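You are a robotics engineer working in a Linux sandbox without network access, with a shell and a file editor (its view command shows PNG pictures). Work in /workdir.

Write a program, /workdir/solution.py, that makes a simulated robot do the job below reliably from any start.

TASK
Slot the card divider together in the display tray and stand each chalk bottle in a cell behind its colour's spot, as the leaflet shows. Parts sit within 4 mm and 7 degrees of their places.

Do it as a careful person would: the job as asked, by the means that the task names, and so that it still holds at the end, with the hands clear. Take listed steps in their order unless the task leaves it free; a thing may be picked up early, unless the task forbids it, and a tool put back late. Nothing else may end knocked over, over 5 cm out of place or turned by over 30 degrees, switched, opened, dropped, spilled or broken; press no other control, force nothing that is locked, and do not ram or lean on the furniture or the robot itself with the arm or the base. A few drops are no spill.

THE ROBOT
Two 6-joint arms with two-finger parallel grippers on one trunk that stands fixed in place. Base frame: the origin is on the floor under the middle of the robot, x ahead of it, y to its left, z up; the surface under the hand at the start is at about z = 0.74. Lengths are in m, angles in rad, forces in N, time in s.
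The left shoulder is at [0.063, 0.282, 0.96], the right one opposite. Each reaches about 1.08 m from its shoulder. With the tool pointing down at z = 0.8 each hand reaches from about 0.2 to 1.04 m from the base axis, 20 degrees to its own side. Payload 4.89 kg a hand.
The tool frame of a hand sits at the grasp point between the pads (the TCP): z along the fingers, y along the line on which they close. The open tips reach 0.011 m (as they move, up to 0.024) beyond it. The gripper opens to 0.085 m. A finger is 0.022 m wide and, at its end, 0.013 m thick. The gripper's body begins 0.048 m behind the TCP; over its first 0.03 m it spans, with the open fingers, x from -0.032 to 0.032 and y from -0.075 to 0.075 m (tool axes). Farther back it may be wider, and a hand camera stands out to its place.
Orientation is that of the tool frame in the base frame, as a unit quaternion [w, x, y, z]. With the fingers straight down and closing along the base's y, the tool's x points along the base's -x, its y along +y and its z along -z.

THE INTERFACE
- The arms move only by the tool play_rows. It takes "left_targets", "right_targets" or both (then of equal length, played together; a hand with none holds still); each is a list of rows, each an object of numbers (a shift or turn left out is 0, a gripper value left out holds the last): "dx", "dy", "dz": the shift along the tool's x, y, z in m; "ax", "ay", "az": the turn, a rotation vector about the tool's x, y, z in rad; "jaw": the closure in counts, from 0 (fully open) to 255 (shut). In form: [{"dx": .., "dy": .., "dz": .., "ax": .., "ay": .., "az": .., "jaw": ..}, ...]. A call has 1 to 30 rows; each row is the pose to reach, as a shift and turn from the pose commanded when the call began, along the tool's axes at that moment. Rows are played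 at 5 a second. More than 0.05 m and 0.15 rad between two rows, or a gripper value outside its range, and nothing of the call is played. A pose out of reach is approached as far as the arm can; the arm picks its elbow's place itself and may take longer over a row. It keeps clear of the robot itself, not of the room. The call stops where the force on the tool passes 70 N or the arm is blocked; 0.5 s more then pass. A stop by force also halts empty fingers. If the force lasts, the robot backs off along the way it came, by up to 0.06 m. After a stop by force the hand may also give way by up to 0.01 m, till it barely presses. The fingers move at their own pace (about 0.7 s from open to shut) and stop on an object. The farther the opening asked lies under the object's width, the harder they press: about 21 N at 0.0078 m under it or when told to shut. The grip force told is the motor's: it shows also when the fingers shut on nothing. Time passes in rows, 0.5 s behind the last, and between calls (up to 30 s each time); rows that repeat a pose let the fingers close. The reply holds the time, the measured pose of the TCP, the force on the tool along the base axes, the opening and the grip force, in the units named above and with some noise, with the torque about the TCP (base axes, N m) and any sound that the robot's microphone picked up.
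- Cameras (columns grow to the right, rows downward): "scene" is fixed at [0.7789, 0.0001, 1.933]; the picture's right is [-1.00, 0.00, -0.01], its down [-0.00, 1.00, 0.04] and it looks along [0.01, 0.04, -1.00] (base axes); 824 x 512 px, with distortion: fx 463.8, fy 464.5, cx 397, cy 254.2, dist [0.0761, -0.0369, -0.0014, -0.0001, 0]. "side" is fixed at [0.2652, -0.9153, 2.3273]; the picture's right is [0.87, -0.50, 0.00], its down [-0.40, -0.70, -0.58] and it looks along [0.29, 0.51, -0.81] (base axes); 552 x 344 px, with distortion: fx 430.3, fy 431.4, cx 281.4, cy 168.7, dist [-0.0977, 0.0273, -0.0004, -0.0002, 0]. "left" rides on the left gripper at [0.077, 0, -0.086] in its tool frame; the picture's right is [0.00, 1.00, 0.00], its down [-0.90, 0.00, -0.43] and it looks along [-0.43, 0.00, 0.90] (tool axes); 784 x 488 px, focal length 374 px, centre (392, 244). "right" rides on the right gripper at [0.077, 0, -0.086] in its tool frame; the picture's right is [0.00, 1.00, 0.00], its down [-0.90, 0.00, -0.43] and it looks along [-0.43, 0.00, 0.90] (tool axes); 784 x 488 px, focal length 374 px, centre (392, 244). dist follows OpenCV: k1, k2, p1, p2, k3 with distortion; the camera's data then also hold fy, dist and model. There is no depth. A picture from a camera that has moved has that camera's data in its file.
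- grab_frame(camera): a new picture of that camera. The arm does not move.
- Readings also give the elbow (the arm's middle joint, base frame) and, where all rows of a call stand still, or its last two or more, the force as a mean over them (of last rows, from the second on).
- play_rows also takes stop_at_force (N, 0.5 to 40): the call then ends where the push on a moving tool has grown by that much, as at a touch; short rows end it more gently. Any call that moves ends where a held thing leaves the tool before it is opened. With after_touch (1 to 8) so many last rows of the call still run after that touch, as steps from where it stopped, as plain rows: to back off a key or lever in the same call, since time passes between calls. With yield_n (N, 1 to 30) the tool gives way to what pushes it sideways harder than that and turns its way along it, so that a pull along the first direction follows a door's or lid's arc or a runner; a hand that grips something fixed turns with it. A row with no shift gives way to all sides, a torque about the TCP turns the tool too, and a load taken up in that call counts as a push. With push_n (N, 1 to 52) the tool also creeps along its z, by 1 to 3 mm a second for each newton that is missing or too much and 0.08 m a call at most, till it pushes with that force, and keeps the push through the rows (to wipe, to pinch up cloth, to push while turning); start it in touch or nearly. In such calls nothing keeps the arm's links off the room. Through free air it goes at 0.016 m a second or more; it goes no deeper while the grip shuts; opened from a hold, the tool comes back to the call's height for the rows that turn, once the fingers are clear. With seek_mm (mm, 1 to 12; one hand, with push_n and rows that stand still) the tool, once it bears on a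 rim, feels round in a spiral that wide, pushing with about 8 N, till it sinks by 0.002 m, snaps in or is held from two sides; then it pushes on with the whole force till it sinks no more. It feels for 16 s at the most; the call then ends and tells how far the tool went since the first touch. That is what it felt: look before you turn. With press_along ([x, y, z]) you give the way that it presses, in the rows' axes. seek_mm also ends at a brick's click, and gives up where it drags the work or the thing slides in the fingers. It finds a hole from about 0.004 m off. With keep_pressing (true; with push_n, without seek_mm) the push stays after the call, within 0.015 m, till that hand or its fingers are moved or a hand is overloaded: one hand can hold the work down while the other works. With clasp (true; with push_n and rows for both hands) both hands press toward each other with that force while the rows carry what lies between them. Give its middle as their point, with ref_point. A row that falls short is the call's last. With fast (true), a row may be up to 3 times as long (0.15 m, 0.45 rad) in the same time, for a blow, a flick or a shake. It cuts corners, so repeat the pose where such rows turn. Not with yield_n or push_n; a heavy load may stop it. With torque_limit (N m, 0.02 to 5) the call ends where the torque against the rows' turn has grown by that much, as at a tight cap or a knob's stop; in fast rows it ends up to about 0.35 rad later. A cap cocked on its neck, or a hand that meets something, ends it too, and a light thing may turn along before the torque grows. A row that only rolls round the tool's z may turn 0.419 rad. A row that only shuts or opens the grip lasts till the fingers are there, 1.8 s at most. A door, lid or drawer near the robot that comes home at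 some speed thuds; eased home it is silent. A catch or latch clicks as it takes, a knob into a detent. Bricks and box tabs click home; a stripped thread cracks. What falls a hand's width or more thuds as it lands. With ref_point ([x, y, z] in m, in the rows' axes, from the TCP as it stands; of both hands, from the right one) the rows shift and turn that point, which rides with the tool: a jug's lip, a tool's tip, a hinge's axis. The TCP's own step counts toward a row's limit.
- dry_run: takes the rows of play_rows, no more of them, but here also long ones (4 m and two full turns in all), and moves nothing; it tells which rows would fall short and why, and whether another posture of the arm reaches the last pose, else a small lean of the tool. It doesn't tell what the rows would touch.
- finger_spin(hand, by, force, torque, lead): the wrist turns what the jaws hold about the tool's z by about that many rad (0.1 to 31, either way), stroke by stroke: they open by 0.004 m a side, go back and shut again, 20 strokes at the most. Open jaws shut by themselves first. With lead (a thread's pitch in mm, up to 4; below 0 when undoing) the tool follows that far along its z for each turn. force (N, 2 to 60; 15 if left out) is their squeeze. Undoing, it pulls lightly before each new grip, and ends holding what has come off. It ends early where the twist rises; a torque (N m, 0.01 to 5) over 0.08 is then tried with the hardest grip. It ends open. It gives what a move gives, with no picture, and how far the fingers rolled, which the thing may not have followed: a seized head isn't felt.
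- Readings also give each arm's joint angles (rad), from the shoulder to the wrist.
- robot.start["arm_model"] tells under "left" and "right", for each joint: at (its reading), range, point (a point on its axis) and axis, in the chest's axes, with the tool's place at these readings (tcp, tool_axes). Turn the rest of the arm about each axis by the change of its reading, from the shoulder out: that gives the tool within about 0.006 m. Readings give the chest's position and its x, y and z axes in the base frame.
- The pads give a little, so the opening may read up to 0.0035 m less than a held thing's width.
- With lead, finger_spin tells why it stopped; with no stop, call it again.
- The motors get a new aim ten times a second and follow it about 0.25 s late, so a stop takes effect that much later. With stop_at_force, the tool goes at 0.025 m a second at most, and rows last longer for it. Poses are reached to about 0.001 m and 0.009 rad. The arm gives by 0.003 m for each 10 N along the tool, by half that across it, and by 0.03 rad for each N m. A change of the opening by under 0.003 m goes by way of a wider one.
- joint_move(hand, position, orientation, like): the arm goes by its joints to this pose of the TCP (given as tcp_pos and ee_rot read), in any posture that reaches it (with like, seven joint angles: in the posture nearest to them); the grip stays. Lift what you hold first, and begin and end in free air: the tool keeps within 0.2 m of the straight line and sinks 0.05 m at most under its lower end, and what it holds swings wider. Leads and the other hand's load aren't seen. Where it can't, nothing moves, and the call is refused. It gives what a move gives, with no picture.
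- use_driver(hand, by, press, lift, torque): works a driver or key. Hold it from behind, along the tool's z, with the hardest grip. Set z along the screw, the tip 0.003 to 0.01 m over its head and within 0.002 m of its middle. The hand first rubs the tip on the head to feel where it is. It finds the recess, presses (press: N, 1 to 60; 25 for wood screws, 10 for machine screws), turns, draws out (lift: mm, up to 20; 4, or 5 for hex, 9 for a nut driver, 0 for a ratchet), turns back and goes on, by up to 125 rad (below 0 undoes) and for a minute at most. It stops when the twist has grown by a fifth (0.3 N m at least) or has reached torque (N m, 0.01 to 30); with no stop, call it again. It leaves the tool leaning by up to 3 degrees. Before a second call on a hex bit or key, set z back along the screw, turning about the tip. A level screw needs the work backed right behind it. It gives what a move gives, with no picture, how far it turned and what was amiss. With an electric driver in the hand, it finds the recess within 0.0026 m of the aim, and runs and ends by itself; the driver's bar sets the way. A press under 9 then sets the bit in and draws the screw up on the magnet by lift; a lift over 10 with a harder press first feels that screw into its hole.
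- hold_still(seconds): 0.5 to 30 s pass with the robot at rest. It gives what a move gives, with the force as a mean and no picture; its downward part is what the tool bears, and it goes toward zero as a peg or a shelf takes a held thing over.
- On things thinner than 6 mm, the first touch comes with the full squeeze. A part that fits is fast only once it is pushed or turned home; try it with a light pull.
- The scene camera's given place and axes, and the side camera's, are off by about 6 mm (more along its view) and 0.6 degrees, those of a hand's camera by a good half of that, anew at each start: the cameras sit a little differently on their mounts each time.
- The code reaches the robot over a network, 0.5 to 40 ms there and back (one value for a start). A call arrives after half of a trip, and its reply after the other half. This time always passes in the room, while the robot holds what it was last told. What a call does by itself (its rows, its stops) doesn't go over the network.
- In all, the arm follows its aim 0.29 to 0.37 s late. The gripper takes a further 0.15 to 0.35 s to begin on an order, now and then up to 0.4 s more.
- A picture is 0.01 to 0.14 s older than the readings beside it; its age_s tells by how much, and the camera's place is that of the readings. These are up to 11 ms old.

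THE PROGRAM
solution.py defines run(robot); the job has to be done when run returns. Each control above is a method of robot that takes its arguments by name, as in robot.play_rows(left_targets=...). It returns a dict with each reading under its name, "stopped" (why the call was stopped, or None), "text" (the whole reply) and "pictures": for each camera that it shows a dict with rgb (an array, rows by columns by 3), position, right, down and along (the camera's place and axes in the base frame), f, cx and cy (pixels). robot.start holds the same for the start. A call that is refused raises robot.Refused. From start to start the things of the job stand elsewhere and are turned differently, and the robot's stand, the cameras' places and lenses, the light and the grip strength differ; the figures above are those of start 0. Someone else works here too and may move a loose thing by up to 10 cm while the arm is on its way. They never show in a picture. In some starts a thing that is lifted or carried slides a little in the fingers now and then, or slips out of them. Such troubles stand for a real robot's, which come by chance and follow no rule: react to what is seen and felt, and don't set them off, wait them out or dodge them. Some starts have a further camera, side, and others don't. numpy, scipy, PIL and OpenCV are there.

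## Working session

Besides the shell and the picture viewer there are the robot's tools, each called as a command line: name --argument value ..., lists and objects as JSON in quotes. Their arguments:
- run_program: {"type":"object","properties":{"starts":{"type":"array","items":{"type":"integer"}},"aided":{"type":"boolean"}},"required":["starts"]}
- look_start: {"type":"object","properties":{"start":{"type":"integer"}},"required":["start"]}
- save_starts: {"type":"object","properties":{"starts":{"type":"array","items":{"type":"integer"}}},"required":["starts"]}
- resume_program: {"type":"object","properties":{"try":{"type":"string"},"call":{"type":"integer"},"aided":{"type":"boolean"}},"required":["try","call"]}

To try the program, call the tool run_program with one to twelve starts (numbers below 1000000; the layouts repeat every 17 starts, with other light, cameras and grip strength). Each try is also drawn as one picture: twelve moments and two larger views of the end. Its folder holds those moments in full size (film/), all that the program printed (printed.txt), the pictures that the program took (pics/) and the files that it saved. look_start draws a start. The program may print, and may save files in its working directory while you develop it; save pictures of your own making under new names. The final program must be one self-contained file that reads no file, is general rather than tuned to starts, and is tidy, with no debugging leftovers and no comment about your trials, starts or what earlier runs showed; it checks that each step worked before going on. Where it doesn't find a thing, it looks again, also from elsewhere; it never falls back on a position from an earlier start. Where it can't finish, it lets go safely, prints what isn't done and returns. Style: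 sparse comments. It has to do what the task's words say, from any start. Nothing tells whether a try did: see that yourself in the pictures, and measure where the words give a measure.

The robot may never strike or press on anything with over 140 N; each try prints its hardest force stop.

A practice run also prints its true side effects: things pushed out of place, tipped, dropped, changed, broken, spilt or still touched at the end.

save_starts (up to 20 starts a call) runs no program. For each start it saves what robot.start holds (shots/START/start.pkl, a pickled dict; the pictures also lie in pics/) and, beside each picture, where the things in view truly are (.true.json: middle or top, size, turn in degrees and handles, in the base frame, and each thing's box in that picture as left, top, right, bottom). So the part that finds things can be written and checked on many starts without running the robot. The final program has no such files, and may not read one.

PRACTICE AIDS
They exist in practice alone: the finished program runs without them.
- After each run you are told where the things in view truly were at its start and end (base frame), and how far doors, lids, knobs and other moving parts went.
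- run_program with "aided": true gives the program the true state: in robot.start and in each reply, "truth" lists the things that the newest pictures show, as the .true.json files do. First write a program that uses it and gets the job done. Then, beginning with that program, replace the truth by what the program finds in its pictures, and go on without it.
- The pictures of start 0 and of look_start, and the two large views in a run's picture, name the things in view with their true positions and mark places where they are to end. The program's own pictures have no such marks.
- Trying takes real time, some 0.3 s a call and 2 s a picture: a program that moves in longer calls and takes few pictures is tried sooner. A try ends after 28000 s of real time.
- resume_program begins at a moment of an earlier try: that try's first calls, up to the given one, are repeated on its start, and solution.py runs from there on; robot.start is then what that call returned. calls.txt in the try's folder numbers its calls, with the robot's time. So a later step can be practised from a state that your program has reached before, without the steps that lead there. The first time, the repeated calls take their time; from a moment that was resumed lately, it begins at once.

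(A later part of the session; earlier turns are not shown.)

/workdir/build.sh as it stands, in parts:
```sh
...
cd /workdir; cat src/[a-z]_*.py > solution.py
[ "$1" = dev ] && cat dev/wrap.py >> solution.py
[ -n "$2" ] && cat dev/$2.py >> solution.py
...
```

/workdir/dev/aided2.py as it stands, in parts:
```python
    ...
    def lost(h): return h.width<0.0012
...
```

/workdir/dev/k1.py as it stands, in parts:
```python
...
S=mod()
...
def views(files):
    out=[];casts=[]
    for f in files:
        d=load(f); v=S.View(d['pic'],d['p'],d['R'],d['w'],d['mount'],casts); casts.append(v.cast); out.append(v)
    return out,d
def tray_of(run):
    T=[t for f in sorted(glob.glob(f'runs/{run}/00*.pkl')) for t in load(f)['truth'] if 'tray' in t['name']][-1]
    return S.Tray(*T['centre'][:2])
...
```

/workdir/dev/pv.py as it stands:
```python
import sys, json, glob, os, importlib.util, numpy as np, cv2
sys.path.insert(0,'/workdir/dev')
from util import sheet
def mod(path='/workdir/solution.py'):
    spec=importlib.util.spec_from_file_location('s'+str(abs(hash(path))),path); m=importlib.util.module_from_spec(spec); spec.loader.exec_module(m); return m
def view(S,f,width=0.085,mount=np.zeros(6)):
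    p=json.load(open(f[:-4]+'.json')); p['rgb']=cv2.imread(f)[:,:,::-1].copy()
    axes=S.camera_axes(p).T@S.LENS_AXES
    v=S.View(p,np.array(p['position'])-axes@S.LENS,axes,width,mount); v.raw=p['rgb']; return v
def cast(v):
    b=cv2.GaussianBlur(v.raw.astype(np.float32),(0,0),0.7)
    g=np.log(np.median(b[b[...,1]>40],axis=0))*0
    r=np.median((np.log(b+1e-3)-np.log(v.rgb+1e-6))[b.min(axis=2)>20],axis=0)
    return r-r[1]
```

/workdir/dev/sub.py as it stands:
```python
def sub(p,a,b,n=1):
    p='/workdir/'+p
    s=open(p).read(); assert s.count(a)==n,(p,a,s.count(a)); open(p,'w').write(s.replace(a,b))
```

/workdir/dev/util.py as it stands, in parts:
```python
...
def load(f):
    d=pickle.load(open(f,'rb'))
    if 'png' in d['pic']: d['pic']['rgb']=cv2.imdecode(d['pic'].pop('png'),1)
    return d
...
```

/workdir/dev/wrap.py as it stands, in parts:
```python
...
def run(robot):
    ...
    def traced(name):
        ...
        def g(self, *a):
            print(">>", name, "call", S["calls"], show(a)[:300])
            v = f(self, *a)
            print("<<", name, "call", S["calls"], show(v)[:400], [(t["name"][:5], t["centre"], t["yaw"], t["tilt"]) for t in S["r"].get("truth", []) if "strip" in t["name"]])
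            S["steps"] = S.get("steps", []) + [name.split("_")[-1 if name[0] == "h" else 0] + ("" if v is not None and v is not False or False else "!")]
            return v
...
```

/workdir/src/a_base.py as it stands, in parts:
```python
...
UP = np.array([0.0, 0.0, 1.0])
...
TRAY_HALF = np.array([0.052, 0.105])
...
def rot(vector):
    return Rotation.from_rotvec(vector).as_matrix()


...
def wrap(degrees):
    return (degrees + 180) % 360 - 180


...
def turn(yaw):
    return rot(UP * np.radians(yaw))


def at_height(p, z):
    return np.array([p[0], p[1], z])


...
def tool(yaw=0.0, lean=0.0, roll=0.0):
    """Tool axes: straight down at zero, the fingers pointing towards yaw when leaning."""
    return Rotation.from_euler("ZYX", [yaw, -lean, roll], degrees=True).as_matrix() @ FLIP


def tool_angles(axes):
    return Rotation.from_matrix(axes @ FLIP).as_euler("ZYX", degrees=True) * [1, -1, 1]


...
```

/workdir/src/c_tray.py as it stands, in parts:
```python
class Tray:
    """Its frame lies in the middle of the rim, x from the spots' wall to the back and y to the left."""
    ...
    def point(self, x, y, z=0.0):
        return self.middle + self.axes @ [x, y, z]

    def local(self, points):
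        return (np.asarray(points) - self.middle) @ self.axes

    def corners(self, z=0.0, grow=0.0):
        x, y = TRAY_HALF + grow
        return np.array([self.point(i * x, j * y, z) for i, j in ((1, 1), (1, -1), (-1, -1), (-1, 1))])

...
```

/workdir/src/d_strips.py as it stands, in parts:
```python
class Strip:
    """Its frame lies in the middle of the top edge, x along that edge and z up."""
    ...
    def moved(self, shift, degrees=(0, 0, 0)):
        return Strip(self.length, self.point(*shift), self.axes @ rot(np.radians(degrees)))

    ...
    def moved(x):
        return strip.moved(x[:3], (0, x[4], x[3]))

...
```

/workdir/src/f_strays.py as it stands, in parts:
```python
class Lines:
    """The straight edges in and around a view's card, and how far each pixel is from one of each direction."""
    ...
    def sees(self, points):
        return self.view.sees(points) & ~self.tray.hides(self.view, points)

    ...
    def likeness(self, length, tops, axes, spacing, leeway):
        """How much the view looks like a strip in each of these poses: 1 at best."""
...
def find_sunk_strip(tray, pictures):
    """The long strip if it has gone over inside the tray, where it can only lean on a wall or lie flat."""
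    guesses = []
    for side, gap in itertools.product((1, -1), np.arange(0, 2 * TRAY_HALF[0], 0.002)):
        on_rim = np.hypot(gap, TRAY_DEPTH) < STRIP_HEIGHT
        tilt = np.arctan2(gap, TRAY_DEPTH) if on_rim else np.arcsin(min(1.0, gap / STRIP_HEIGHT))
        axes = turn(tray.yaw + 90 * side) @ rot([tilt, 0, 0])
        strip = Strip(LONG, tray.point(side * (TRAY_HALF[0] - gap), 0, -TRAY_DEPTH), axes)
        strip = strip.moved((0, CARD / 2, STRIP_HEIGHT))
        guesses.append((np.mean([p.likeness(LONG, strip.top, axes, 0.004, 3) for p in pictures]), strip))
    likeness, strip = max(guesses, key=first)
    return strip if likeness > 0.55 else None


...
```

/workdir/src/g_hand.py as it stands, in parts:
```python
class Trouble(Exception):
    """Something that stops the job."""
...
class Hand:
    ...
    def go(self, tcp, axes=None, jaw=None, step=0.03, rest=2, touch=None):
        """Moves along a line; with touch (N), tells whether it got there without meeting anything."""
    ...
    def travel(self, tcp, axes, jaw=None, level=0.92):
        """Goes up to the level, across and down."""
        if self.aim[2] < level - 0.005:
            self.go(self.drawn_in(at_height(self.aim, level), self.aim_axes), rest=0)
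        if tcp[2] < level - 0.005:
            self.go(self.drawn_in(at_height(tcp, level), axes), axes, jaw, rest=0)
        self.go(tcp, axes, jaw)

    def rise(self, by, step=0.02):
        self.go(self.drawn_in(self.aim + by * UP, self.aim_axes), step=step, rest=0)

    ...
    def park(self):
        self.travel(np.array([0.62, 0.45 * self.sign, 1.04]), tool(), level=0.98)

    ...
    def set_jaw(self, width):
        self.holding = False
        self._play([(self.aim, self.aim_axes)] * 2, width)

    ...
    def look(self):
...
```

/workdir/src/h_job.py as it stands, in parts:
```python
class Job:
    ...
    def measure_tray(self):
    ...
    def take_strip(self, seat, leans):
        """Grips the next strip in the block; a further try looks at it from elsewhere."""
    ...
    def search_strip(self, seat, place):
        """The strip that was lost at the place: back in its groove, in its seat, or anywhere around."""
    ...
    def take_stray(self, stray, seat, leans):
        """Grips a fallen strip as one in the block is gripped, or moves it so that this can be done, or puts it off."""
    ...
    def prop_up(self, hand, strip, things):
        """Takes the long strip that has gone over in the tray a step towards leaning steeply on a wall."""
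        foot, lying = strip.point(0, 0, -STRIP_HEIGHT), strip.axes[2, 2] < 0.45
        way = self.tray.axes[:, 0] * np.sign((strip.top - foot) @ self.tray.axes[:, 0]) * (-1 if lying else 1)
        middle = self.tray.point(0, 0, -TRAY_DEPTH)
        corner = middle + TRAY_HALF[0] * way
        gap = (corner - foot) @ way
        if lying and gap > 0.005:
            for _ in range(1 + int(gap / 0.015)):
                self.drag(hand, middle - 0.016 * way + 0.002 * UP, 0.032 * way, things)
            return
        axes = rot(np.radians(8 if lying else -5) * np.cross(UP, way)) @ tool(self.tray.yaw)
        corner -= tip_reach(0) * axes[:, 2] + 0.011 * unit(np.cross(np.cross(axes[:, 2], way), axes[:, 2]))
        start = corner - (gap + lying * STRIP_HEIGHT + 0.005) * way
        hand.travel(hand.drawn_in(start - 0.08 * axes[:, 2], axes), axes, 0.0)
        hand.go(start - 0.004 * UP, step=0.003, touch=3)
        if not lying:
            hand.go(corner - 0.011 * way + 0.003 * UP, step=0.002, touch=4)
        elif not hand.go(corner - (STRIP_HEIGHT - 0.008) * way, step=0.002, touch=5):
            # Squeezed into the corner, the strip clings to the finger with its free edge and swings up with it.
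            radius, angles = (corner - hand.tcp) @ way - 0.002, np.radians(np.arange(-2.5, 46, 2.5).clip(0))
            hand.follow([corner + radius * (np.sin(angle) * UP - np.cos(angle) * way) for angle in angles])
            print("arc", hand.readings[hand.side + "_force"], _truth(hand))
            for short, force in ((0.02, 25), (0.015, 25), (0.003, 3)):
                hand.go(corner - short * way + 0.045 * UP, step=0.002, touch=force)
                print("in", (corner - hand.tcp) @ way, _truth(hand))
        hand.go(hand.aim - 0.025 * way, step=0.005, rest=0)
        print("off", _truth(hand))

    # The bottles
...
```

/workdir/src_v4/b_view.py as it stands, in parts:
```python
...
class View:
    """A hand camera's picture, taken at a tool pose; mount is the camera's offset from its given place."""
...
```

run_program --starts '[7,11,3,8,13,16]' --aided true

```text
start 7: the program ran to its end; ended at 462 s after 179 calls; force stops 0; side effects: none; picture: runs/051_start7/film.png
truly, at the start (base frame, m): long divider strip middle [0.9, 0.141, 0.783], turned -108.0 degrees; short divider strip middle [0.743, 0.191, 0.783], turned -108.0 degrees; short divider strip middle [0.795, 0.174, 0.783], turned -108.0 degrees; short divider strip middle [0.848, 0.157, 0.783], turned -108.0 degrees; red chalk bottle middle [0.844, -0.527, 0.795], turned 142.0 degrees; red chalk bottle middle [0.662, -0.485, 0.795], turned 9.0 degrees; yellow chalk bottle middle [0.643, -0.335, 0.795], turned -95.0 degrees; yellow chalk bottle middle [0.843, -0.4, 0.795], turned -55.0 degrees; blue chalk bottle middle [0.735, -0.319, 0.795], turned 34.0 degrees; blue chalk bottle middle [0.741, -0.4, 0.795], turned 82.0 degrees; green chalk bottle middle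 [0.909, -0.286, 0.795], turned 41.0 degrees; green chalk bottle middle [0.66, -0.41, 0.795], turned -43.0 degrees; grooved block middle [0.822, 0.166, 0.752], turned -108.0 degrees; display tray middle [0.74, -0.1, 0.775], turned -90.0 degrees
truly, at the end (base frame, m): long divider strip middle [0.74, -0.1, 0.785], turned -90.0 degrees; short divider strip middle [0.74, -0.047, 0.785], turned 0.0 degrees; short divider strip middle [0.795, 0.174, 0.783], turned -108.0 degrees; short divider strip middle [0.848, 0.157, 0.783], turned -108.0 degrees; red chalk bottle middle [0.844, -0.527, 0.795], turned 142.0 degrees; red chalk bottle middle [0.662, -0.485, 0.795], turned 9.0 degrees; yellow chalk bottle middle [0.643, -0.335, 0.795], turned -95.0 degrees; yellow chalk bottle middle [0.843, -0.4, 0.795], turned -55.0 degrees; blue chalk bottle middle [0.735, -0.319, 0.795], turned 34.0 degrees; blue chalk bottle middle [0.741, -0.4, 0.795], turned 82.0 degrees; green chalk bottle middle [0.909, -0.286, 0.795], turned 41.0 degrees; green chalk bottle middle [0.66, -0.41, 0.795], turned -43.0 degrees
DROPPED [([0.725, -0.1, 0.751], -90.0, 90)]
search prop! search prop! search
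Not finished: practice ends here. Still to place: 2 of the 4 strips and 8 of the 8 bottles.

start 11: the program ran to its end; ended at 794 s after 308 calls; force stops 0; side effects: none; picture: runs/051_start11/film.png
truly, at the start (base frame, m): long divider strip middle [0.959, 0.239, 0.783], turned -65.0 degrees; short divider strip middle [0.81, 0.17, 0.783], turned -65.0 degrees; short divider strip middle [0.859, 0.193, 0.783], turned -65.0 degrees; short divider strip middle [0.909, 0.216, 0.783], turned -65.0 degrees; red chalk bottle middle [0.878, -0.489, 0.795], turned 140.0 degrees; red chalk bottle middle [0.789, -0.539, 0.795], turned 6.0 degrees; yellow chalk bottle middle [0.676, -0.282, 0.795], turned -118.0 degrees; yellow chalk bottle middle [0.867, -0.411, 0.795], turned 75.0 degrees; blue chalk bottle middle [0.766, -0.315, 0.795], turned 32.0 degrees; blue chalk bottle middle [0.786, -0.443, 0.795], turned 105.0 degrees; green chalk bottle middle [0.948, -0.328, 0.795], turned -166.0 degrees; green chalk bottle middle [0.703, -0.409, 0.795], turned -37.0 degrees; display tray middle [0.79, -0.1, 0.775], turned -90.0 degrees; grooved block middle [0.884, 0.204, 0.752], turned -65.0 degrees
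truly, at the end (base frame, m): long divider strip middle [0.79, -0.099, 0.785], turned -90.0 degrees; short divider strip middle [0.791, 0.047, 0.756], turned 0.0 degrees; short divider strip middle [0.789, -0.046, 0.785], turned 0.0 degrees; short divider strip middle [0.909, 0.216, 0.783], turned -65.0 degrees; red chalk bottle middle [0.878, -0.489, 0.795], turned 140.0 degrees; red chalk bottle middle [0.789, -0.539, 0.795], turned 6.0 degrees; yellow chalk bottle middle [0.676, -0.282, 0.795], turned -118.0 degrees; yellow chalk bottle middle [0.867, -0.411, 0.795], turned 75.0 degrees; blue chalk bottle middle [0.766, -0.315, 0.795], turned 32.0 degrees; blue chalk bottle middle [0.786, -0.443, 0.795], turned 105.0 degrees; green chalk bottle middle [0.948, -0.328, 0.795], turned -166.0 degrees; green chalk bottle middle [0.703, -0.409, 0.795], turned -37.0 degrees
DROPPED [([0.804, -0.1, 0.751], -90.0, 90)]
LOST 647.1 call 249 set_short_strip/carry_strip [0.7885 0.0247 0.9203]
search prop! search prop! search prop! search prop! search prop! search search
Not finished: practice ends here. Still to place: 2 of the 4 strips and 8 of the 8 bottles.

start 3: the program ran to its end; ended at 750 s after 253 calls; force stops 0; side effects: none; picture: runs/051_start3/film.png
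truly, at the start (base frame, m): long divider strip middle [0.902, 0.225, 0.783], turned -98.0 degrees; short divider strip middle [0.738, 0.248, 0.783], turned -98.0 degrees; short divider strip middle [0.793, 0.24, 0.783], turned -98.0 degrees; short divider strip middle [0.847, 0.233, 0.783], turned -98.0 degrees; red chalk bottle middle [0.83, -0.497, 0.795], turned 123.0 degrees; red chalk bottle middle [0.725, -0.486, 0.795], turned 19.0 degrees; yellow chalk bottle middle [0.729, -0.329, 0.795], turned -81.0 degrees; yellow chalk bottle middle [0.962, -0.422, 0.795], turned -146.0 degrees; blue chalk bottle middle [0.912, -0.257, 0.795], turned -177.0 degrees; blue chalk bottle middle [0.799, -0.369, 0.795], turned 95.0 degrees; green chalk bottle middle [0.892, -0.335, 0.795], turned -159.0 degrees; green chalk bottle middle [0.73, -0.401, 0.795], turned -25.0 degrees; display tray middle [0.79, -0.1, 0.775], turned -90.0 degrees; grooved block middle [0.82, 0.236, 0.752], turned -98.0 degrees
truly, at the end (base frame, m): long divider strip middle [0.79, -0.1, 0.785], turned -90.0 degrees; short divider strip middle [0.79, -0.048, 0.785], turned 0.0 degrees; short divider strip middle [0.793, 0.24, 0.783], turned -98.0 degrees; short divider strip middle [0.847, 0.233, 0.783], turned -98.0 degrees; red chalk bottle middle [0.83, -0.497, 0.795], turned 123.0 degrees; red chalk bottle middle [0.725, -0.486, 0.795], turned 19.0 degrees; yellow chalk bottle middle [0.729, -0.329, 0.795], turned -81.0 degrees; yellow chalk bottle middle [0.962, -0.422, 0.795], turned -146.0 degrees; blue chalk bottle middle [0.912, -0.257, 0.795], turned -177.0 degrees; blue chalk bottle middle [0.799, -0.369, 0.795], turned 95.0 degrees; green chalk bottle middle [0.892, -0.335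, 0.795], turned -159.0 degrees; green chalk bottle middle [0.73, -0.401, 0.795], turned -25.0 degrees; grooved block middle [0.82, 0.236, 0.752], turned -98.0 degrees
DROPPED [([0.75, -0.1, 0.782], -90.0, 25)]
search prop! search
Not finished: practice ends here. Still to place: 2 of the 4 strips and 8 of the 8 bottles.

start 8: the program ran to its end; ended at 626 s after 233 calls; force stops 0; side effects: none; picture: runs/051_start8/film.png
truly, at the start (base frame, m): long divider strip middle [0.919, 0.151, 0.783], turned -79.0 degrees; short divider strip middle [0.757, 0.12, 0.783], turned -79.0 degrees; short divider strip middle [0.811, 0.13, 0.783], turned -79.0 degrees; short divider strip middle [0.865, 0.141, 0.783], turned -79.0 degrees; red chalk bottle middle [0.886, -0.536, 0.795], turned 128.0 degrees; red chalk bottle middle [0.756, -0.512, 0.795], turned 19.0 degrees; yellow chalk bottle middle [0.717, -0.308, 0.795], turned -107.0 degrees; yellow chalk bottle middle [1.064, -0.362, 0.795], turned -81.0 degrees; blue chalk bottle middle [0.812, -0.33, 0.795], turned -79.0 degrees; blue chalk bottle middle [0.889, -0.444, 0.795], turned 69.0 degrees; green chalk bottle middle [0.971, -0.318, 0.795], turned -163.0 degrees; green chalk bottle middle [0.775, -0.41, 0.795], turned -69.0 degrees; grooved block middle [0.838, 0.135, 0.752], turned -79.0 degrees; display tray middle [0.84, -0.1, 0.775], turned -90.0 degrees
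truly, at the end (base frame, m): long divider strip middle [0.839, -0.1, 0.785], turned -90.0 degrees; short divider strip middle [0.839, -0.047, 0.785], turned 0.0 degrees; short divider strip middle [0.811, 0.13, 0.783], turned -79.0 degrees; short divider strip middle [0.865, 0.141, 0.783], turned -79.0 degrees; red chalk bottle middle [0.886, -0.536, 0.795], turned 128.0 degrees; red chalk bottle middle [0.756, -0.512, 0.795], turned 19.0 degrees; yellow chalk bottle middle [0.717, -0.308, 0.795], turned -107.0 degrees; yellow chalk bottle middle [1.064, -0.362, 0.795], turned -81.0 degrees; blue chalk bottle middle [0.812, -0.33, 0.795], turned -79.0 degrees; blue chalk bottle middle [0.889, -0.444, 0.795], turned 69.0 degrees; green chalk bottle middle [0.971, -0.318, 0.795], turned -163.0 degrees; green chalk bottle middle [0.775, -0.41, 0.795], turned -69.0 degrees
DROPPED [([0.855, -0.1, 0.751], -90.0, 90)]
search prop! search prop! search prop! search
Not finished: practice ends here. Still to place: 2 of the 4 strips and 8 of the 8 bottles.

start 13: the program ran to its end; ended at 453 s after 174 calls; force stops 0; side effects: none; picture: runs/051_start13/film.png
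truly, at the start (base frame, m): long divider strip middle [0.853, 0.284, 0.783], turned -91.0 degrees; short divider strip middle [0.688, 0.287, 0.783], turned -91.0 degrees; short divider strip middle [0.743, 0.286, 0.783], turned -91.0 degrees; short divider strip middle [0.798, 0.285, 0.783], turned -91.0 degrees; red chalk bottle middle [0.829, -0.468, 0.795], turned 155.0 degrees; red chalk bottle middle [0.65, -0.475, 0.795], turned 14.0 degrees; yellow chalk bottle middle [0.641, -0.237, 0.795], turned -82.0 degrees; yellow chalk bottle middle [0.893, -0.29, 0.795], turned -135.0 degrees; blue chalk bottle middle [0.733, -0.265, 0.795], turned 54.0 degrees; blue chalk bottle middle [0.757, -0.385, 0.795], turned 82.0 degrees; green chalk bottle middle [0.881, -0.193, 0.795], turned 12.0 degrees; green chalk bottle middle [0.638, -0.313, 0.795], turned -101.0 degrees; grooved block middle [0.771, 0.286, 0.752], turned -91.0 degrees; display tray middle [0.74, -0.05, 0.775], turned -90.0 degrees
truly, at the end (base frame, m): long divider strip middle [0.74, -0.05, 0.785], turned -90.0 degrees; short divider strip middle [0.74, 0.002, 0.785], turned 0.0 degrees; short divider strip middle [0.743, 0.286, 0.783], turned -91.0 degrees; short divider strip middle [0.798, 0.285, 0.783], turned -91.0 degrees; red chalk bottle middle [0.829, -0.468, 0.795], turned 155.0 degrees; red chalk bottle middle [0.65, -0.475, 0.795], turned 14.0 degrees; yellow chalk bottle middle [0.641, -0.237, 0.795], turned -82.0 degrees; yellow chalk bottle middle [0.893, -0.29, 0.795], turned -135.0 degrees; blue chalk bottle middle [0.733, -0.265, 0.795], turned 54.0 degrees; blue chalk bottle middle [0.757, -0.385, 0.795], turned 82.0 degrees; green chalk bottle middle [0.881, -0.193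, 0.795], turned 12.0 degrees; green chalk bottle middle [0.638, -0.313, 0.795], turned -101.0 degrees; grooved block middle [0.771, 0.286, 0.752], turned -91.0 degrees
DROPPED [([0.725, -0.052, 0.751], -90.0, 90)]
search prop! search prop! search
Not finished: practice ends here. Still to place: 2 of the 4 strips and 8 of the 8 bottles.

start 16: the program ran to its end; ended at 456 s after 177 calls; force stops 0; side effects: none; picture: runs/051_start16/film.png
truly, at the start (base frame, m): long divider strip middle [0.899, 0.194, 0.783], turned -68.0 degrees; short divider strip middle [0.746, 0.133, 0.783], turned -68.0 degrees; short divider strip middle [0.797, 0.153, 0.783], turned -68.0 degrees; short divider strip middle [0.848, 0.173, 0.783], turned -68.0 degrees; red chalk bottle middle [0.743, -0.529, 0.795], turned 159.0 degrees; red chalk bottle middle [0.661, -0.52, 0.795], turned 14.0 degrees; yellow chalk bottle middle [0.655, -0.333, 0.795], turned 27.0 degrees; yellow chalk bottle middle [0.878, -0.447, 0.795], turned -149.0 degrees; blue chalk bottle middle [0.743, -0.307, 0.795], turned 119.0 degrees; blue chalk bottle middle [0.733, -0.416, 0.795], turned 90.0 degrees; green chalk bottle middle [0.905, -0.302, 0.795], turned 167.0 degrees; green chalk bottle middle [0.636, -0.43, 0.795], turned -36.0 degrees; display tray middle [0.74, -0.1, 0.775], turned -90.0 degrees
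truly, at the end (base frame, m): long divider strip middle [0.739, -0.1, 0.785], turned -90.0 degrees; short divider strip middle [0.74, -0.048, 0.785], turned 0.0 degrees; short divider strip middle [0.796, 0.153, 0.783], turned -68.0 degrees; short divider strip middle [0.847, 0.173, 0.783], turned -68.0 degrees; red chalk bottle middle [0.743, -0.529, 0.795], turned 159.0 degrees; red chalk bottle middle [0.661, -0.52, 0.795], turned 14.0 degrees; yellow chalk bottle middle [0.655, -0.333, 0.795], turned 27.0 degrees; yellow chalk bottle middle [0.878, -0.447, 0.795], turned -149.0 degrees; blue chalk bottle middle [0.743, -0.307, 0.795], turned 119.0 degrees; blue chalk bottle middle [0.733, -0.416, 0.795], turned 90.0 degrees; green chalk bottle middle [0.905, -0.302, 0.795], turned 167.0 degrees; green chalk bottle middle [0.636, -0.43, 0.795], turned -36.0 degrees
DROPPED [([0.725, -0.1, 0.751], -90.0, 90)]
search prop! search prop! search
Not finished: practice ends here. Still to place: 2 of the 4 strips and 8 of the 8 bottles.
```

```bash
cd /workdir; for s in 11 3 8; do echo == $s; grep "^<< search\|^arc\|^in \|^off\|tray \[\|^TEXT" runs/051_start$s/log.txt | sed "s/('short.*//; s/set_long_strip.carry_strip.//" | cut -c1-200 | head -32; done
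```

```text
== 11
<< search_strip call 62 Strip(207 mid [ 0.8046 -0.1002  0.7517] yaw 90 pitch 0 tilt 90) [('long ', [0.804, -0.1, 0.751], -90.0, 90), 
<< search_strip call 99 Strip(207 mid [ 0.8046 -0.1002  0.7517] yaw -90 pitch 0 tilt 90) [('long ', [0.772, -0.099, 0.751], -90.0, 90), 
arc [0.1, -1.0, -0.2] [([0.778, -0.099, 0.751], -90.0, 90)]
in 0.01999369865931996 [([0.778, -0.099, 0.751], -90.0, 90)]
in 0.01579369582814558 [([0.778, -0.099, 0.751], -90.0, 90)]
in 0.0027937071648005546 [([0.778, -0.099, 0.751], -90.0, 90)]
off [([0.778, -0.099, 0.751], -90.0, 90)]
<< search_strip call 128 Strip(207 mid [ 0.7786 -0.1001  0.7517] yaw 90 pitch 0 tilt 90) [('long ', [0.778, -0.099, 0.751], -90.0, 90), 
<< search_strip call 153 Strip(207 mid [ 0.8046 -0.1002  0.7517] yaw -90 pitch 0 tilt 90) [('long ', [0.772, -0.099, 0.751], -90.0, 90), 
arc [-0.1, 0.1, 0.2] [([0.777, -0.099, 0.751], -90.0, 90)]
in 0.019793704325119572 [([0.777, -0.099, 0.751], -90.0, 90)]
in 0.01519368449694772 [([0.777, -0.099, 0.751], -90.0, 90)]
in 0.00369369583300076 [([0.777, -0.099, 0.751], -90.0, 90)]
off [([0.777, -0.099, 0.751], -90.0, 90)]
<< search_strip call 182 Strip(207 mid [ 0.7766 -0.1001  0.7517] yaw 90 pitch 0 tilt 90) [('long ', [0.777, -0.099, 0.751], -90.0, 90), 
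arc [4.3, -0.9, 3.9] [([0.762, -0.099, 0.776], -90.0, 43)]
in 0.01970069852989187 [([0.746, -0.099, 0.785], -90.0, 12)]
in 0.015100721194614948 [([0.743, -0.099, 0.785], -90.0, 8)]
in 0.003600695703492395 [([0.738, -0.099, 0.785], -90.0, 2)]
off [([0.742, -0.099, 0.785], -90.0, 10)]
<< search_strip call 211 Strip(207 mid [ 0.7435 -0.1001  0.7847] yaw -90 pitch 0 tilt 13) [('long ', [0.742, -0.099, 0.785], -90.0, 10), 
TEXT 647.1 ['heard: thud']
<< search_strip call 279 Strip(101 mid [0.7902 0.0467 0.7558] yaw 180 pitch -1 tilt 67) [('long ', [0.79, -0.099, 0.785], -90.0, 0), 
== 3
<< search_strip call 62 Strip(207 mid [ 0.7489 -0.1002  0.7827] yaw -90 pitch 0 tilt 24) [('long ', [0.75, -0.1, 0.782], -90.0, 25), 
off [([0.742, -0.1, 0.785], -90.0, 8)]
<< search_strip call 204 Strip(207 mid [ 0.7437 -0.1002  0.7846] yaw -90 pitch 0 tilt 13) [('long ', [0.742, -0.1, 0.785], -90.0, 8), 
== 8
<< search_strip call 62 Strip(207 mid [ 0.8549 -0.0998  0.7515] yaw 90 pitch 0 tilt 90) [('long ', [0.855, -0.1, 0.751], -90.0, 90), 
<< search_strip call 100 Strip(207 mid [ 0.8549 -0.0998  0.7515] yaw -90 pitch 0 tilt 90) [('long ', [0.822, -0.1, 0.751], -90.0, 90), 
arc [-0.4, -0.1, 0.4] [([0.828, -0.1, 0.751], -90.0, 90)]
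in 0.019308197952144616 [([0.828, -0.1, 0.751], -90.0, 90)]
in 0.015508034834455888 [([0.828, -0.1, 0.751], -90.0, 90)]
in 0.0032081832965704603 [([0.828, -0.1, 0.751], -90.0, 90)]
off [([0.828, -0.1, 0.751], -90.0, 90)]
<< search_strip call 130 Strip(207 mid [ 0.8269 -0.0998  0.7515] yaw 90 pitch 0 tilt 90) [('long ', [0.828, -0.1, 0.751], -90.0, 90), 
arc [-0.1, 0.3, 1.0] [([0.811, -0.1, 0.778], -90.0, 40)]
in 0.02008640675099702 [([0.796, -0.1, 0.785], -90.0, 12)]
in 0.01448622882042809 [([0.793, -0.1, 0.785], -90.0, 7)]
in 0.0028862141153520966 [([0.791, -0.1, 0.785], -90.0, 8)]
off [([0.792, -0.1, 0.785], -90.0, 8)]
<< search_strip call 182 Strip(207 mid [ 0.793  -0.0998  0.7847] yaw -90 pitch 0 tilt 10) [('long ', [0.792, -0.1, 0.785], -90.0, 8), 
```

```bash
cd /workdir; cat > dev/k3.py <<'EOF'
import sys,glob,pickle,os,itertools; sys.path.insert(0,'/workdir/dev')
from k1 import *
from multiprocessing import Pool
def groups(run):
    F=sorted(glob.glob(f'runs/{run}/*_left_search_strip.pkl')); D=[pickle.load(open(f,'rb')) for f in F]
    out=[]
    for i in range(len(F)-4):
        yaw=[S.tool_angles(d['R'])[0] for d in D[i:i+5]]
        if abs(yaw[0]+115)<25 and abs(yaw[1]+60)<15 and abs(yaw[2])<15 and abs(yaw[3])<15 and yaw[4]>50 and D[i+3]['p'][2]>0.96:
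            out.append((run,F[i:i+5]))
    return out
def family(tray):
    for side,gap in itertools.product((1,-1),np.arange(0,0.1061,0.002)):
        tilt=np.arctan2(gap,S.TRAY_DEPTH) if np.hypot(gap,S.TRAY_DEPTH)<S.STRIP_HEIGHT else np.arcsin(min(1,gap/S.STRIP_HEIGHT))
        axes=S.turn(tray.yaw+90*side)@S.rot([tilt,0,0])
        yield S.Strip(S.LONG,tray.point(side*(S.TRAY_HALF[0]-gap),0,-S.TRAY_DEPTH),axes).moved((0,S.CARD/2,S.STRIP_HEIGHT))
def work(g):
    run,F=g
    V,d=views(F); tray=tray_of(run)
    T=[t for f in F for t in load(f)['truth'] if 'long' in t['name']]
    if not T or not V[2].sees(tray.corners()).all(): return None
    t=T[0]; C=list(family(tray)); tops,axes=np.array([c.top for c in C]),np.array([c.axes for c in C])
    P=[S.Lines(v,tray) for v in V]
    res=[]
    for margin in (None,0.003):
        if margin:
            h=S.Tray.hides
            tray.hides=lambda view,p: h(tray,view,p)|((np.abs(tray.local(p)[...,0])>S.TRAY_HALF[0]-margin)&(p[...,2]<tray.floor+0.005))
        sc=np.mean([p.likeness(S.LONG,tops,axes,0.004,3) for p in P],axis=0)
        k=np.argmax(sc); far=[j for j in range(len(C)) if np.linalg.norm(C[j].top-C[k].top)>0.015]
        res.append('%.2f (%.2f) x %.3f tilt %d'%(sc[k],sc[far].max(),C[k].middle[0],np.degrees(np.arccos(C[k].axes[2,2]))*np.sign(C[k].axes[0,2])))
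    return '%s %s true %.3f %d | %s'%(run,os.path.basename(F[0])[:3],t['centre'][0],t['tilt'],' | '.join(res))
if __name__=='__main__':
    G=[g for run in sys.argv[1:] for g in groups(run)]
    with Pool(4) as p:
        last=None
        for r in p.imap(work,G):
            if r: print(r)
EOF
nproc; python3 dev/k3.py 051_start11 051_start3 051_start8 051_start7 051_start13 051_start16 045_start5 046_start2 2>&1 | cut -c1-150
```

```text
2
051_start11 018 true 0.804 90 | 0.83 (0.58) x 0.805 tilt 89 | 0.82 (0.57) x 0.803 tilt 89
051_start11 025 true 0.772 90 | 0.68 (0.62) x 0.773 tilt 89 | 0.65 (0.61) x 0.773 tilt 89
051_start11 032 true 0.778 90 | 0.69 (0.65) x 0.777 tilt 89 | 0.69 (0.54) x 0.777 tilt 89
051_start11 039 true 0.772 90 | 0.67 (0.62) x 0.773 tilt 89 | 0.64 (0.61) x 0.773 tilt 89
051_start11 046 true 0.777 90 | 0.69 (0.66) x 0.777 tilt 89 | 0.69 (0.53) x 0.777 tilt 89
051_start11 053 true 0.742 10 | 0.56 (0.40) x 0.744 tilt -12 | 0.56 (0.40) x 0.744 tilt -12
051_start3 018 true 0.750 25 | 0.69 (0.51) x 0.749 tilt -23 | 0.69 (0.45) x 0.749 tilt -23
051_start3 025 true 0.742 8 | 0.49 (0.42) x 0.745 tilt -14 | 0.49 (0.42) x 0.745 tilt -14
051_start3 030 true 0.742 8 | 0.52 (0.39) x 0.743 tilt -10 | 0.52 (0.37) x 0.743 tilt -10
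051_start3 045 true 0.742 8 | 0.51 (0.39) x 0.743 tilt -10 | 0.51 (0.38) x 0.743 tilt -10
051_start3 070 true 0.742 8 | 0.57 (0.41) x 0.744 tilt -12 | 0.57 (0.39) x 0.744 tilt -12
051_start8 018 true 0.855 90 | 0.84 (0.59) x 0.855 tilt 89 | 0.77 (0.52) x 0.853 tilt 89
051_start8 025 true 0.822 90 | 0.68 (0.65) x 0.823 tilt 89 | 0.66 (0.63) x 0.823 tilt 89
051_start8 032 true 0.828 90 | 0.71 (0.67) x 0.827 tilt 89 | 0.71 (0.57) x 0.827 tilt 89
051_start8 039 true 0.792 8 | 0.47 (0.43) x 0.795 tilt -16 | 0.47 (0.42) x 0.795 tilt -16
051_start8 049 true 0.792 8 | 0.54 (0.40) x 0.793 tilt -10 | 0.54 (0.38) x 0.793 tilt -10
051_start7 018 true 0.725 90 | 0.68 (0.46) x 0.725 tilt -89 | 0.68 (0.45) x 0.729 tilt -89
051_start7 025 true 0.758 90 | 0.77 (0.53) x 0.757 tilt -89 | 0.64 (0.47) x 0.753 tilt -89
051_start7 032 true 0.788 8 | 0.76 (0.35) x 0.788 tilt 6 | 0.76 (0.35) x 0.788 tilt 6
051_start13 018 true 0.725 90 | 0.61 (0.44) x 0.725 tilt -89 | 0.60 (0.42) x 0.727 tilt -89
051_start13 025 true 0.757 90 | 0.80 (0.57) x 0.757 tilt -89 | 0.64 (0.49) x 0.757 tilt -89
051_start13 032 true 0.788 8 | 0.72 (0.31) x 0.788 tilt 6 | 0.72 (0.31) x 0.788 tilt 6
051_start16 018 true 0.725 90 | 0.68 (0.48) x 0.725 tilt -89 | 0.66 (0.45) x 0.725 tilt -89
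051_start16 025 true 0.758 90 | 0.81 (0.57) x 0.757 tilt -89 | 0.67 (0.50) x 0.753 tilt -89
051_start16 032 true 0.788 10 | 0.75 (0.38) x 0.788 tilt 8 | 0.75 (0.38) x 0.788 tilt 8
045_start5 018 true 0.737 18 | 0.30 (0.29) x 0.757 tilt 89 | 0.29 (0.27) x 0.706 tilt -33
045_start5 023 true 0.737 18 | 0.33 (0.32) x 0.757 tilt 89 | 0.25 (0.24) x 0.757 tilt 89
046_start2 018 true 0.750 24 | 0.69 (0.45) x 0.749 tilt -23 | 0.69 (0.43) x 0.749 tilt -23
046_start2 043 true 0.742 10 | 0.61 (0.38) x 0.743 tilt -10 | 0.61 (0.38) x 0.743 tilt -10
```

```bash
cd /workdir; cat > dev/k4.py <<'EOF'
from k3 import *
def work2(run):
    F=sorted(glob.glob(f'runs/{run}/*_left_measure_tray.pkl'))[:5]
    m=load(sorted(glob.glob(f'runs/{run}/*_left_search_block.pkl'))[0])['mount']
    V=[];casts=[]
    for f in F:
        d=load(f); v=S.View(d['pic'],d['p'],d['R'],d['w'],m,casts); casts.append(v.cast); V.append(v)
    tray=tray_of(run); C=list(family(tray)); tops,axes=np.array([c.top for c in C]),np.array([c.axes for c in C])
    P=[S.Lines(v,tray) for v in V]; res=[]
    for margin in (None,0.003):
        if margin:
            h=S.Tray.hides
            tray.hides=lambda view,p: h(tray,view,p)|((np.abs(tray.local(p)[...,0])>S.TRAY_HALF[0]-margin)&(p[...,2]<tray.floor+0.005))
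        res.append(round(float(np.mean([p.likeness(S.LONG,tops,axes,0.004,3) for p in P],axis=0).max()),2))
    return res
with Pool(2) as p: print(p.map(work2,[os.path.basename(r) for r in glob.glob('runs/051_*')+glob.glob('runs/042_*')+glob.glob('runs/045_*')]))
EOF
python3 dev/k4.py
```

```text
[[0.38, 0.31], [0.39, 0.34], [0.4, 0.37], [0.38, 0.33], [0.4, 0.33], [0.39, 0.34], [0.38, 0.33], [0.37, 0.31], [0.37, 0.3], [0.38, 0.34], [0.39, 0.33], [0.39, 0.33], [0.38, 0.32], [0.39, 0.35]]
```

```bash
cd /workdir; python3 - <<'EOF'
import sys; sys.path.insert(0,'/workdir/dev')
from sub import sub
sub('src/f_strays.py','np.arange(0, 2 * TRAY_HALF[0], 0.002)','np.linspace(0, 0.106, 54)')
sub('src/f_strays.py','return strip if likeness > 0.55 else None','return strip if likeness > 0.46 else None')
sub('src/h_job.py','''            print("arc", hand.readings[hand.side + "_force"], _truth(hand))
''','')
sub('src/h_job.py','''                print("in", (corner - hand.tcp) @ way, _truth(hand))
''','')
sub('src/h_job.py','''        print("off", _truth(hand))
''','')
sub('dev/wrap.py','''<< ''' if False else '''S["steps"] = S.get("steps", []) + [name.split("_")[-1 if name[0] == "h" else 0] + ("" if v is not None and v is not False or False else "!")]''','''S["steps"] = S.get("steps", []) + [name.split("_")[-1 if name[0] == "h" else 0] + ("" if v is not None and v is not False or name == "prop_up" else "!")]''')
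EOF
cat > dev/drop6.py <<'EOF'


# ---- practice: a short strip is let go beside the block, again and again ----
def _truth(self):
    return [(t["centre"], t["yaw"], t["tilt"]) for t in self.left.robot.state["r"]["truth"] if "short" in t["name"] and (t["tilt"] > 5 or abs(t["centre"][2] - 0.783) > 0.002)]
def _do(self):
    hand = self.left
    S = hand.robot.state
    rng = np.random.default_rng(int(1e4 * sum(np.abs(hand.robot.start["left_force"]) * [1, 7, 31])))
    hand.park()
    self.measure_tray()
    self.grooves = [1, 2, 3, 0]
    seat = self.seat(1)
    self.take_strip(seat, (0, 10, 20))
    self.choices = lambda strays: []
    for k in range(3):
        hand.rise(0.1 if hand.aim[2] < 0.9 else 0.01)
        b = self.block
        local = [(-0.125, 0), (-0.125, rng.uniform(-0.03, 0.03)), (rng.uniform(-0.1, 0), -0.08), (rng.uniform(-0.1, 0), 0.08)][rng.integers(4)]
        p = b.foot + turn(b.yaw) @ [*local, 0]
        yaw = b.yaw + (90 if local[0] < -0.11 else 0) + rng.normal(0, 12)
        yaw = wrap(2 * (yaw + 30)) / 2 - 30
        axes = tool(yaw, 0)
        hand.travel(at_height(p, 0.93), axes, level=0.93)
        side = np.sign((b.foot - p) @ axes[:, 1])
        hand.go(at_height(p, 0.865), rot(side * rng.uniform(0.1, 0.35) * np.cross(UP, axes[:, 1])) @ axes)
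        hand.set_jaw(0.03)
        hand.set_jaw(0.03)
        hand.rise(0.06)
        hand.look()
        S["events"].append("DROPPED %s %s" % (np.round(local, 2), _truth(self)))
        S["steps"] = S.get("steps", []) + ["|"]
        print("DROPPED call", S["calls"], _truth(self))
        place = hand.tcp
        for _ in range(8):
            stray = self.search_strip(seat, place)
            try:
                if self.take_stray(stray, seat, (0, 10, 20)):
                    break
                place = hand.tcp
            except Lost as lost:
                place = lost.place
                hand.rise(0.04)
                self.right.park()
        else:
            raise Trouble("gave up")
    raise Trouble("practice ends here")
Job.do = _do
EOF
./build.sh dev drop6
```

```text
(no output)
```

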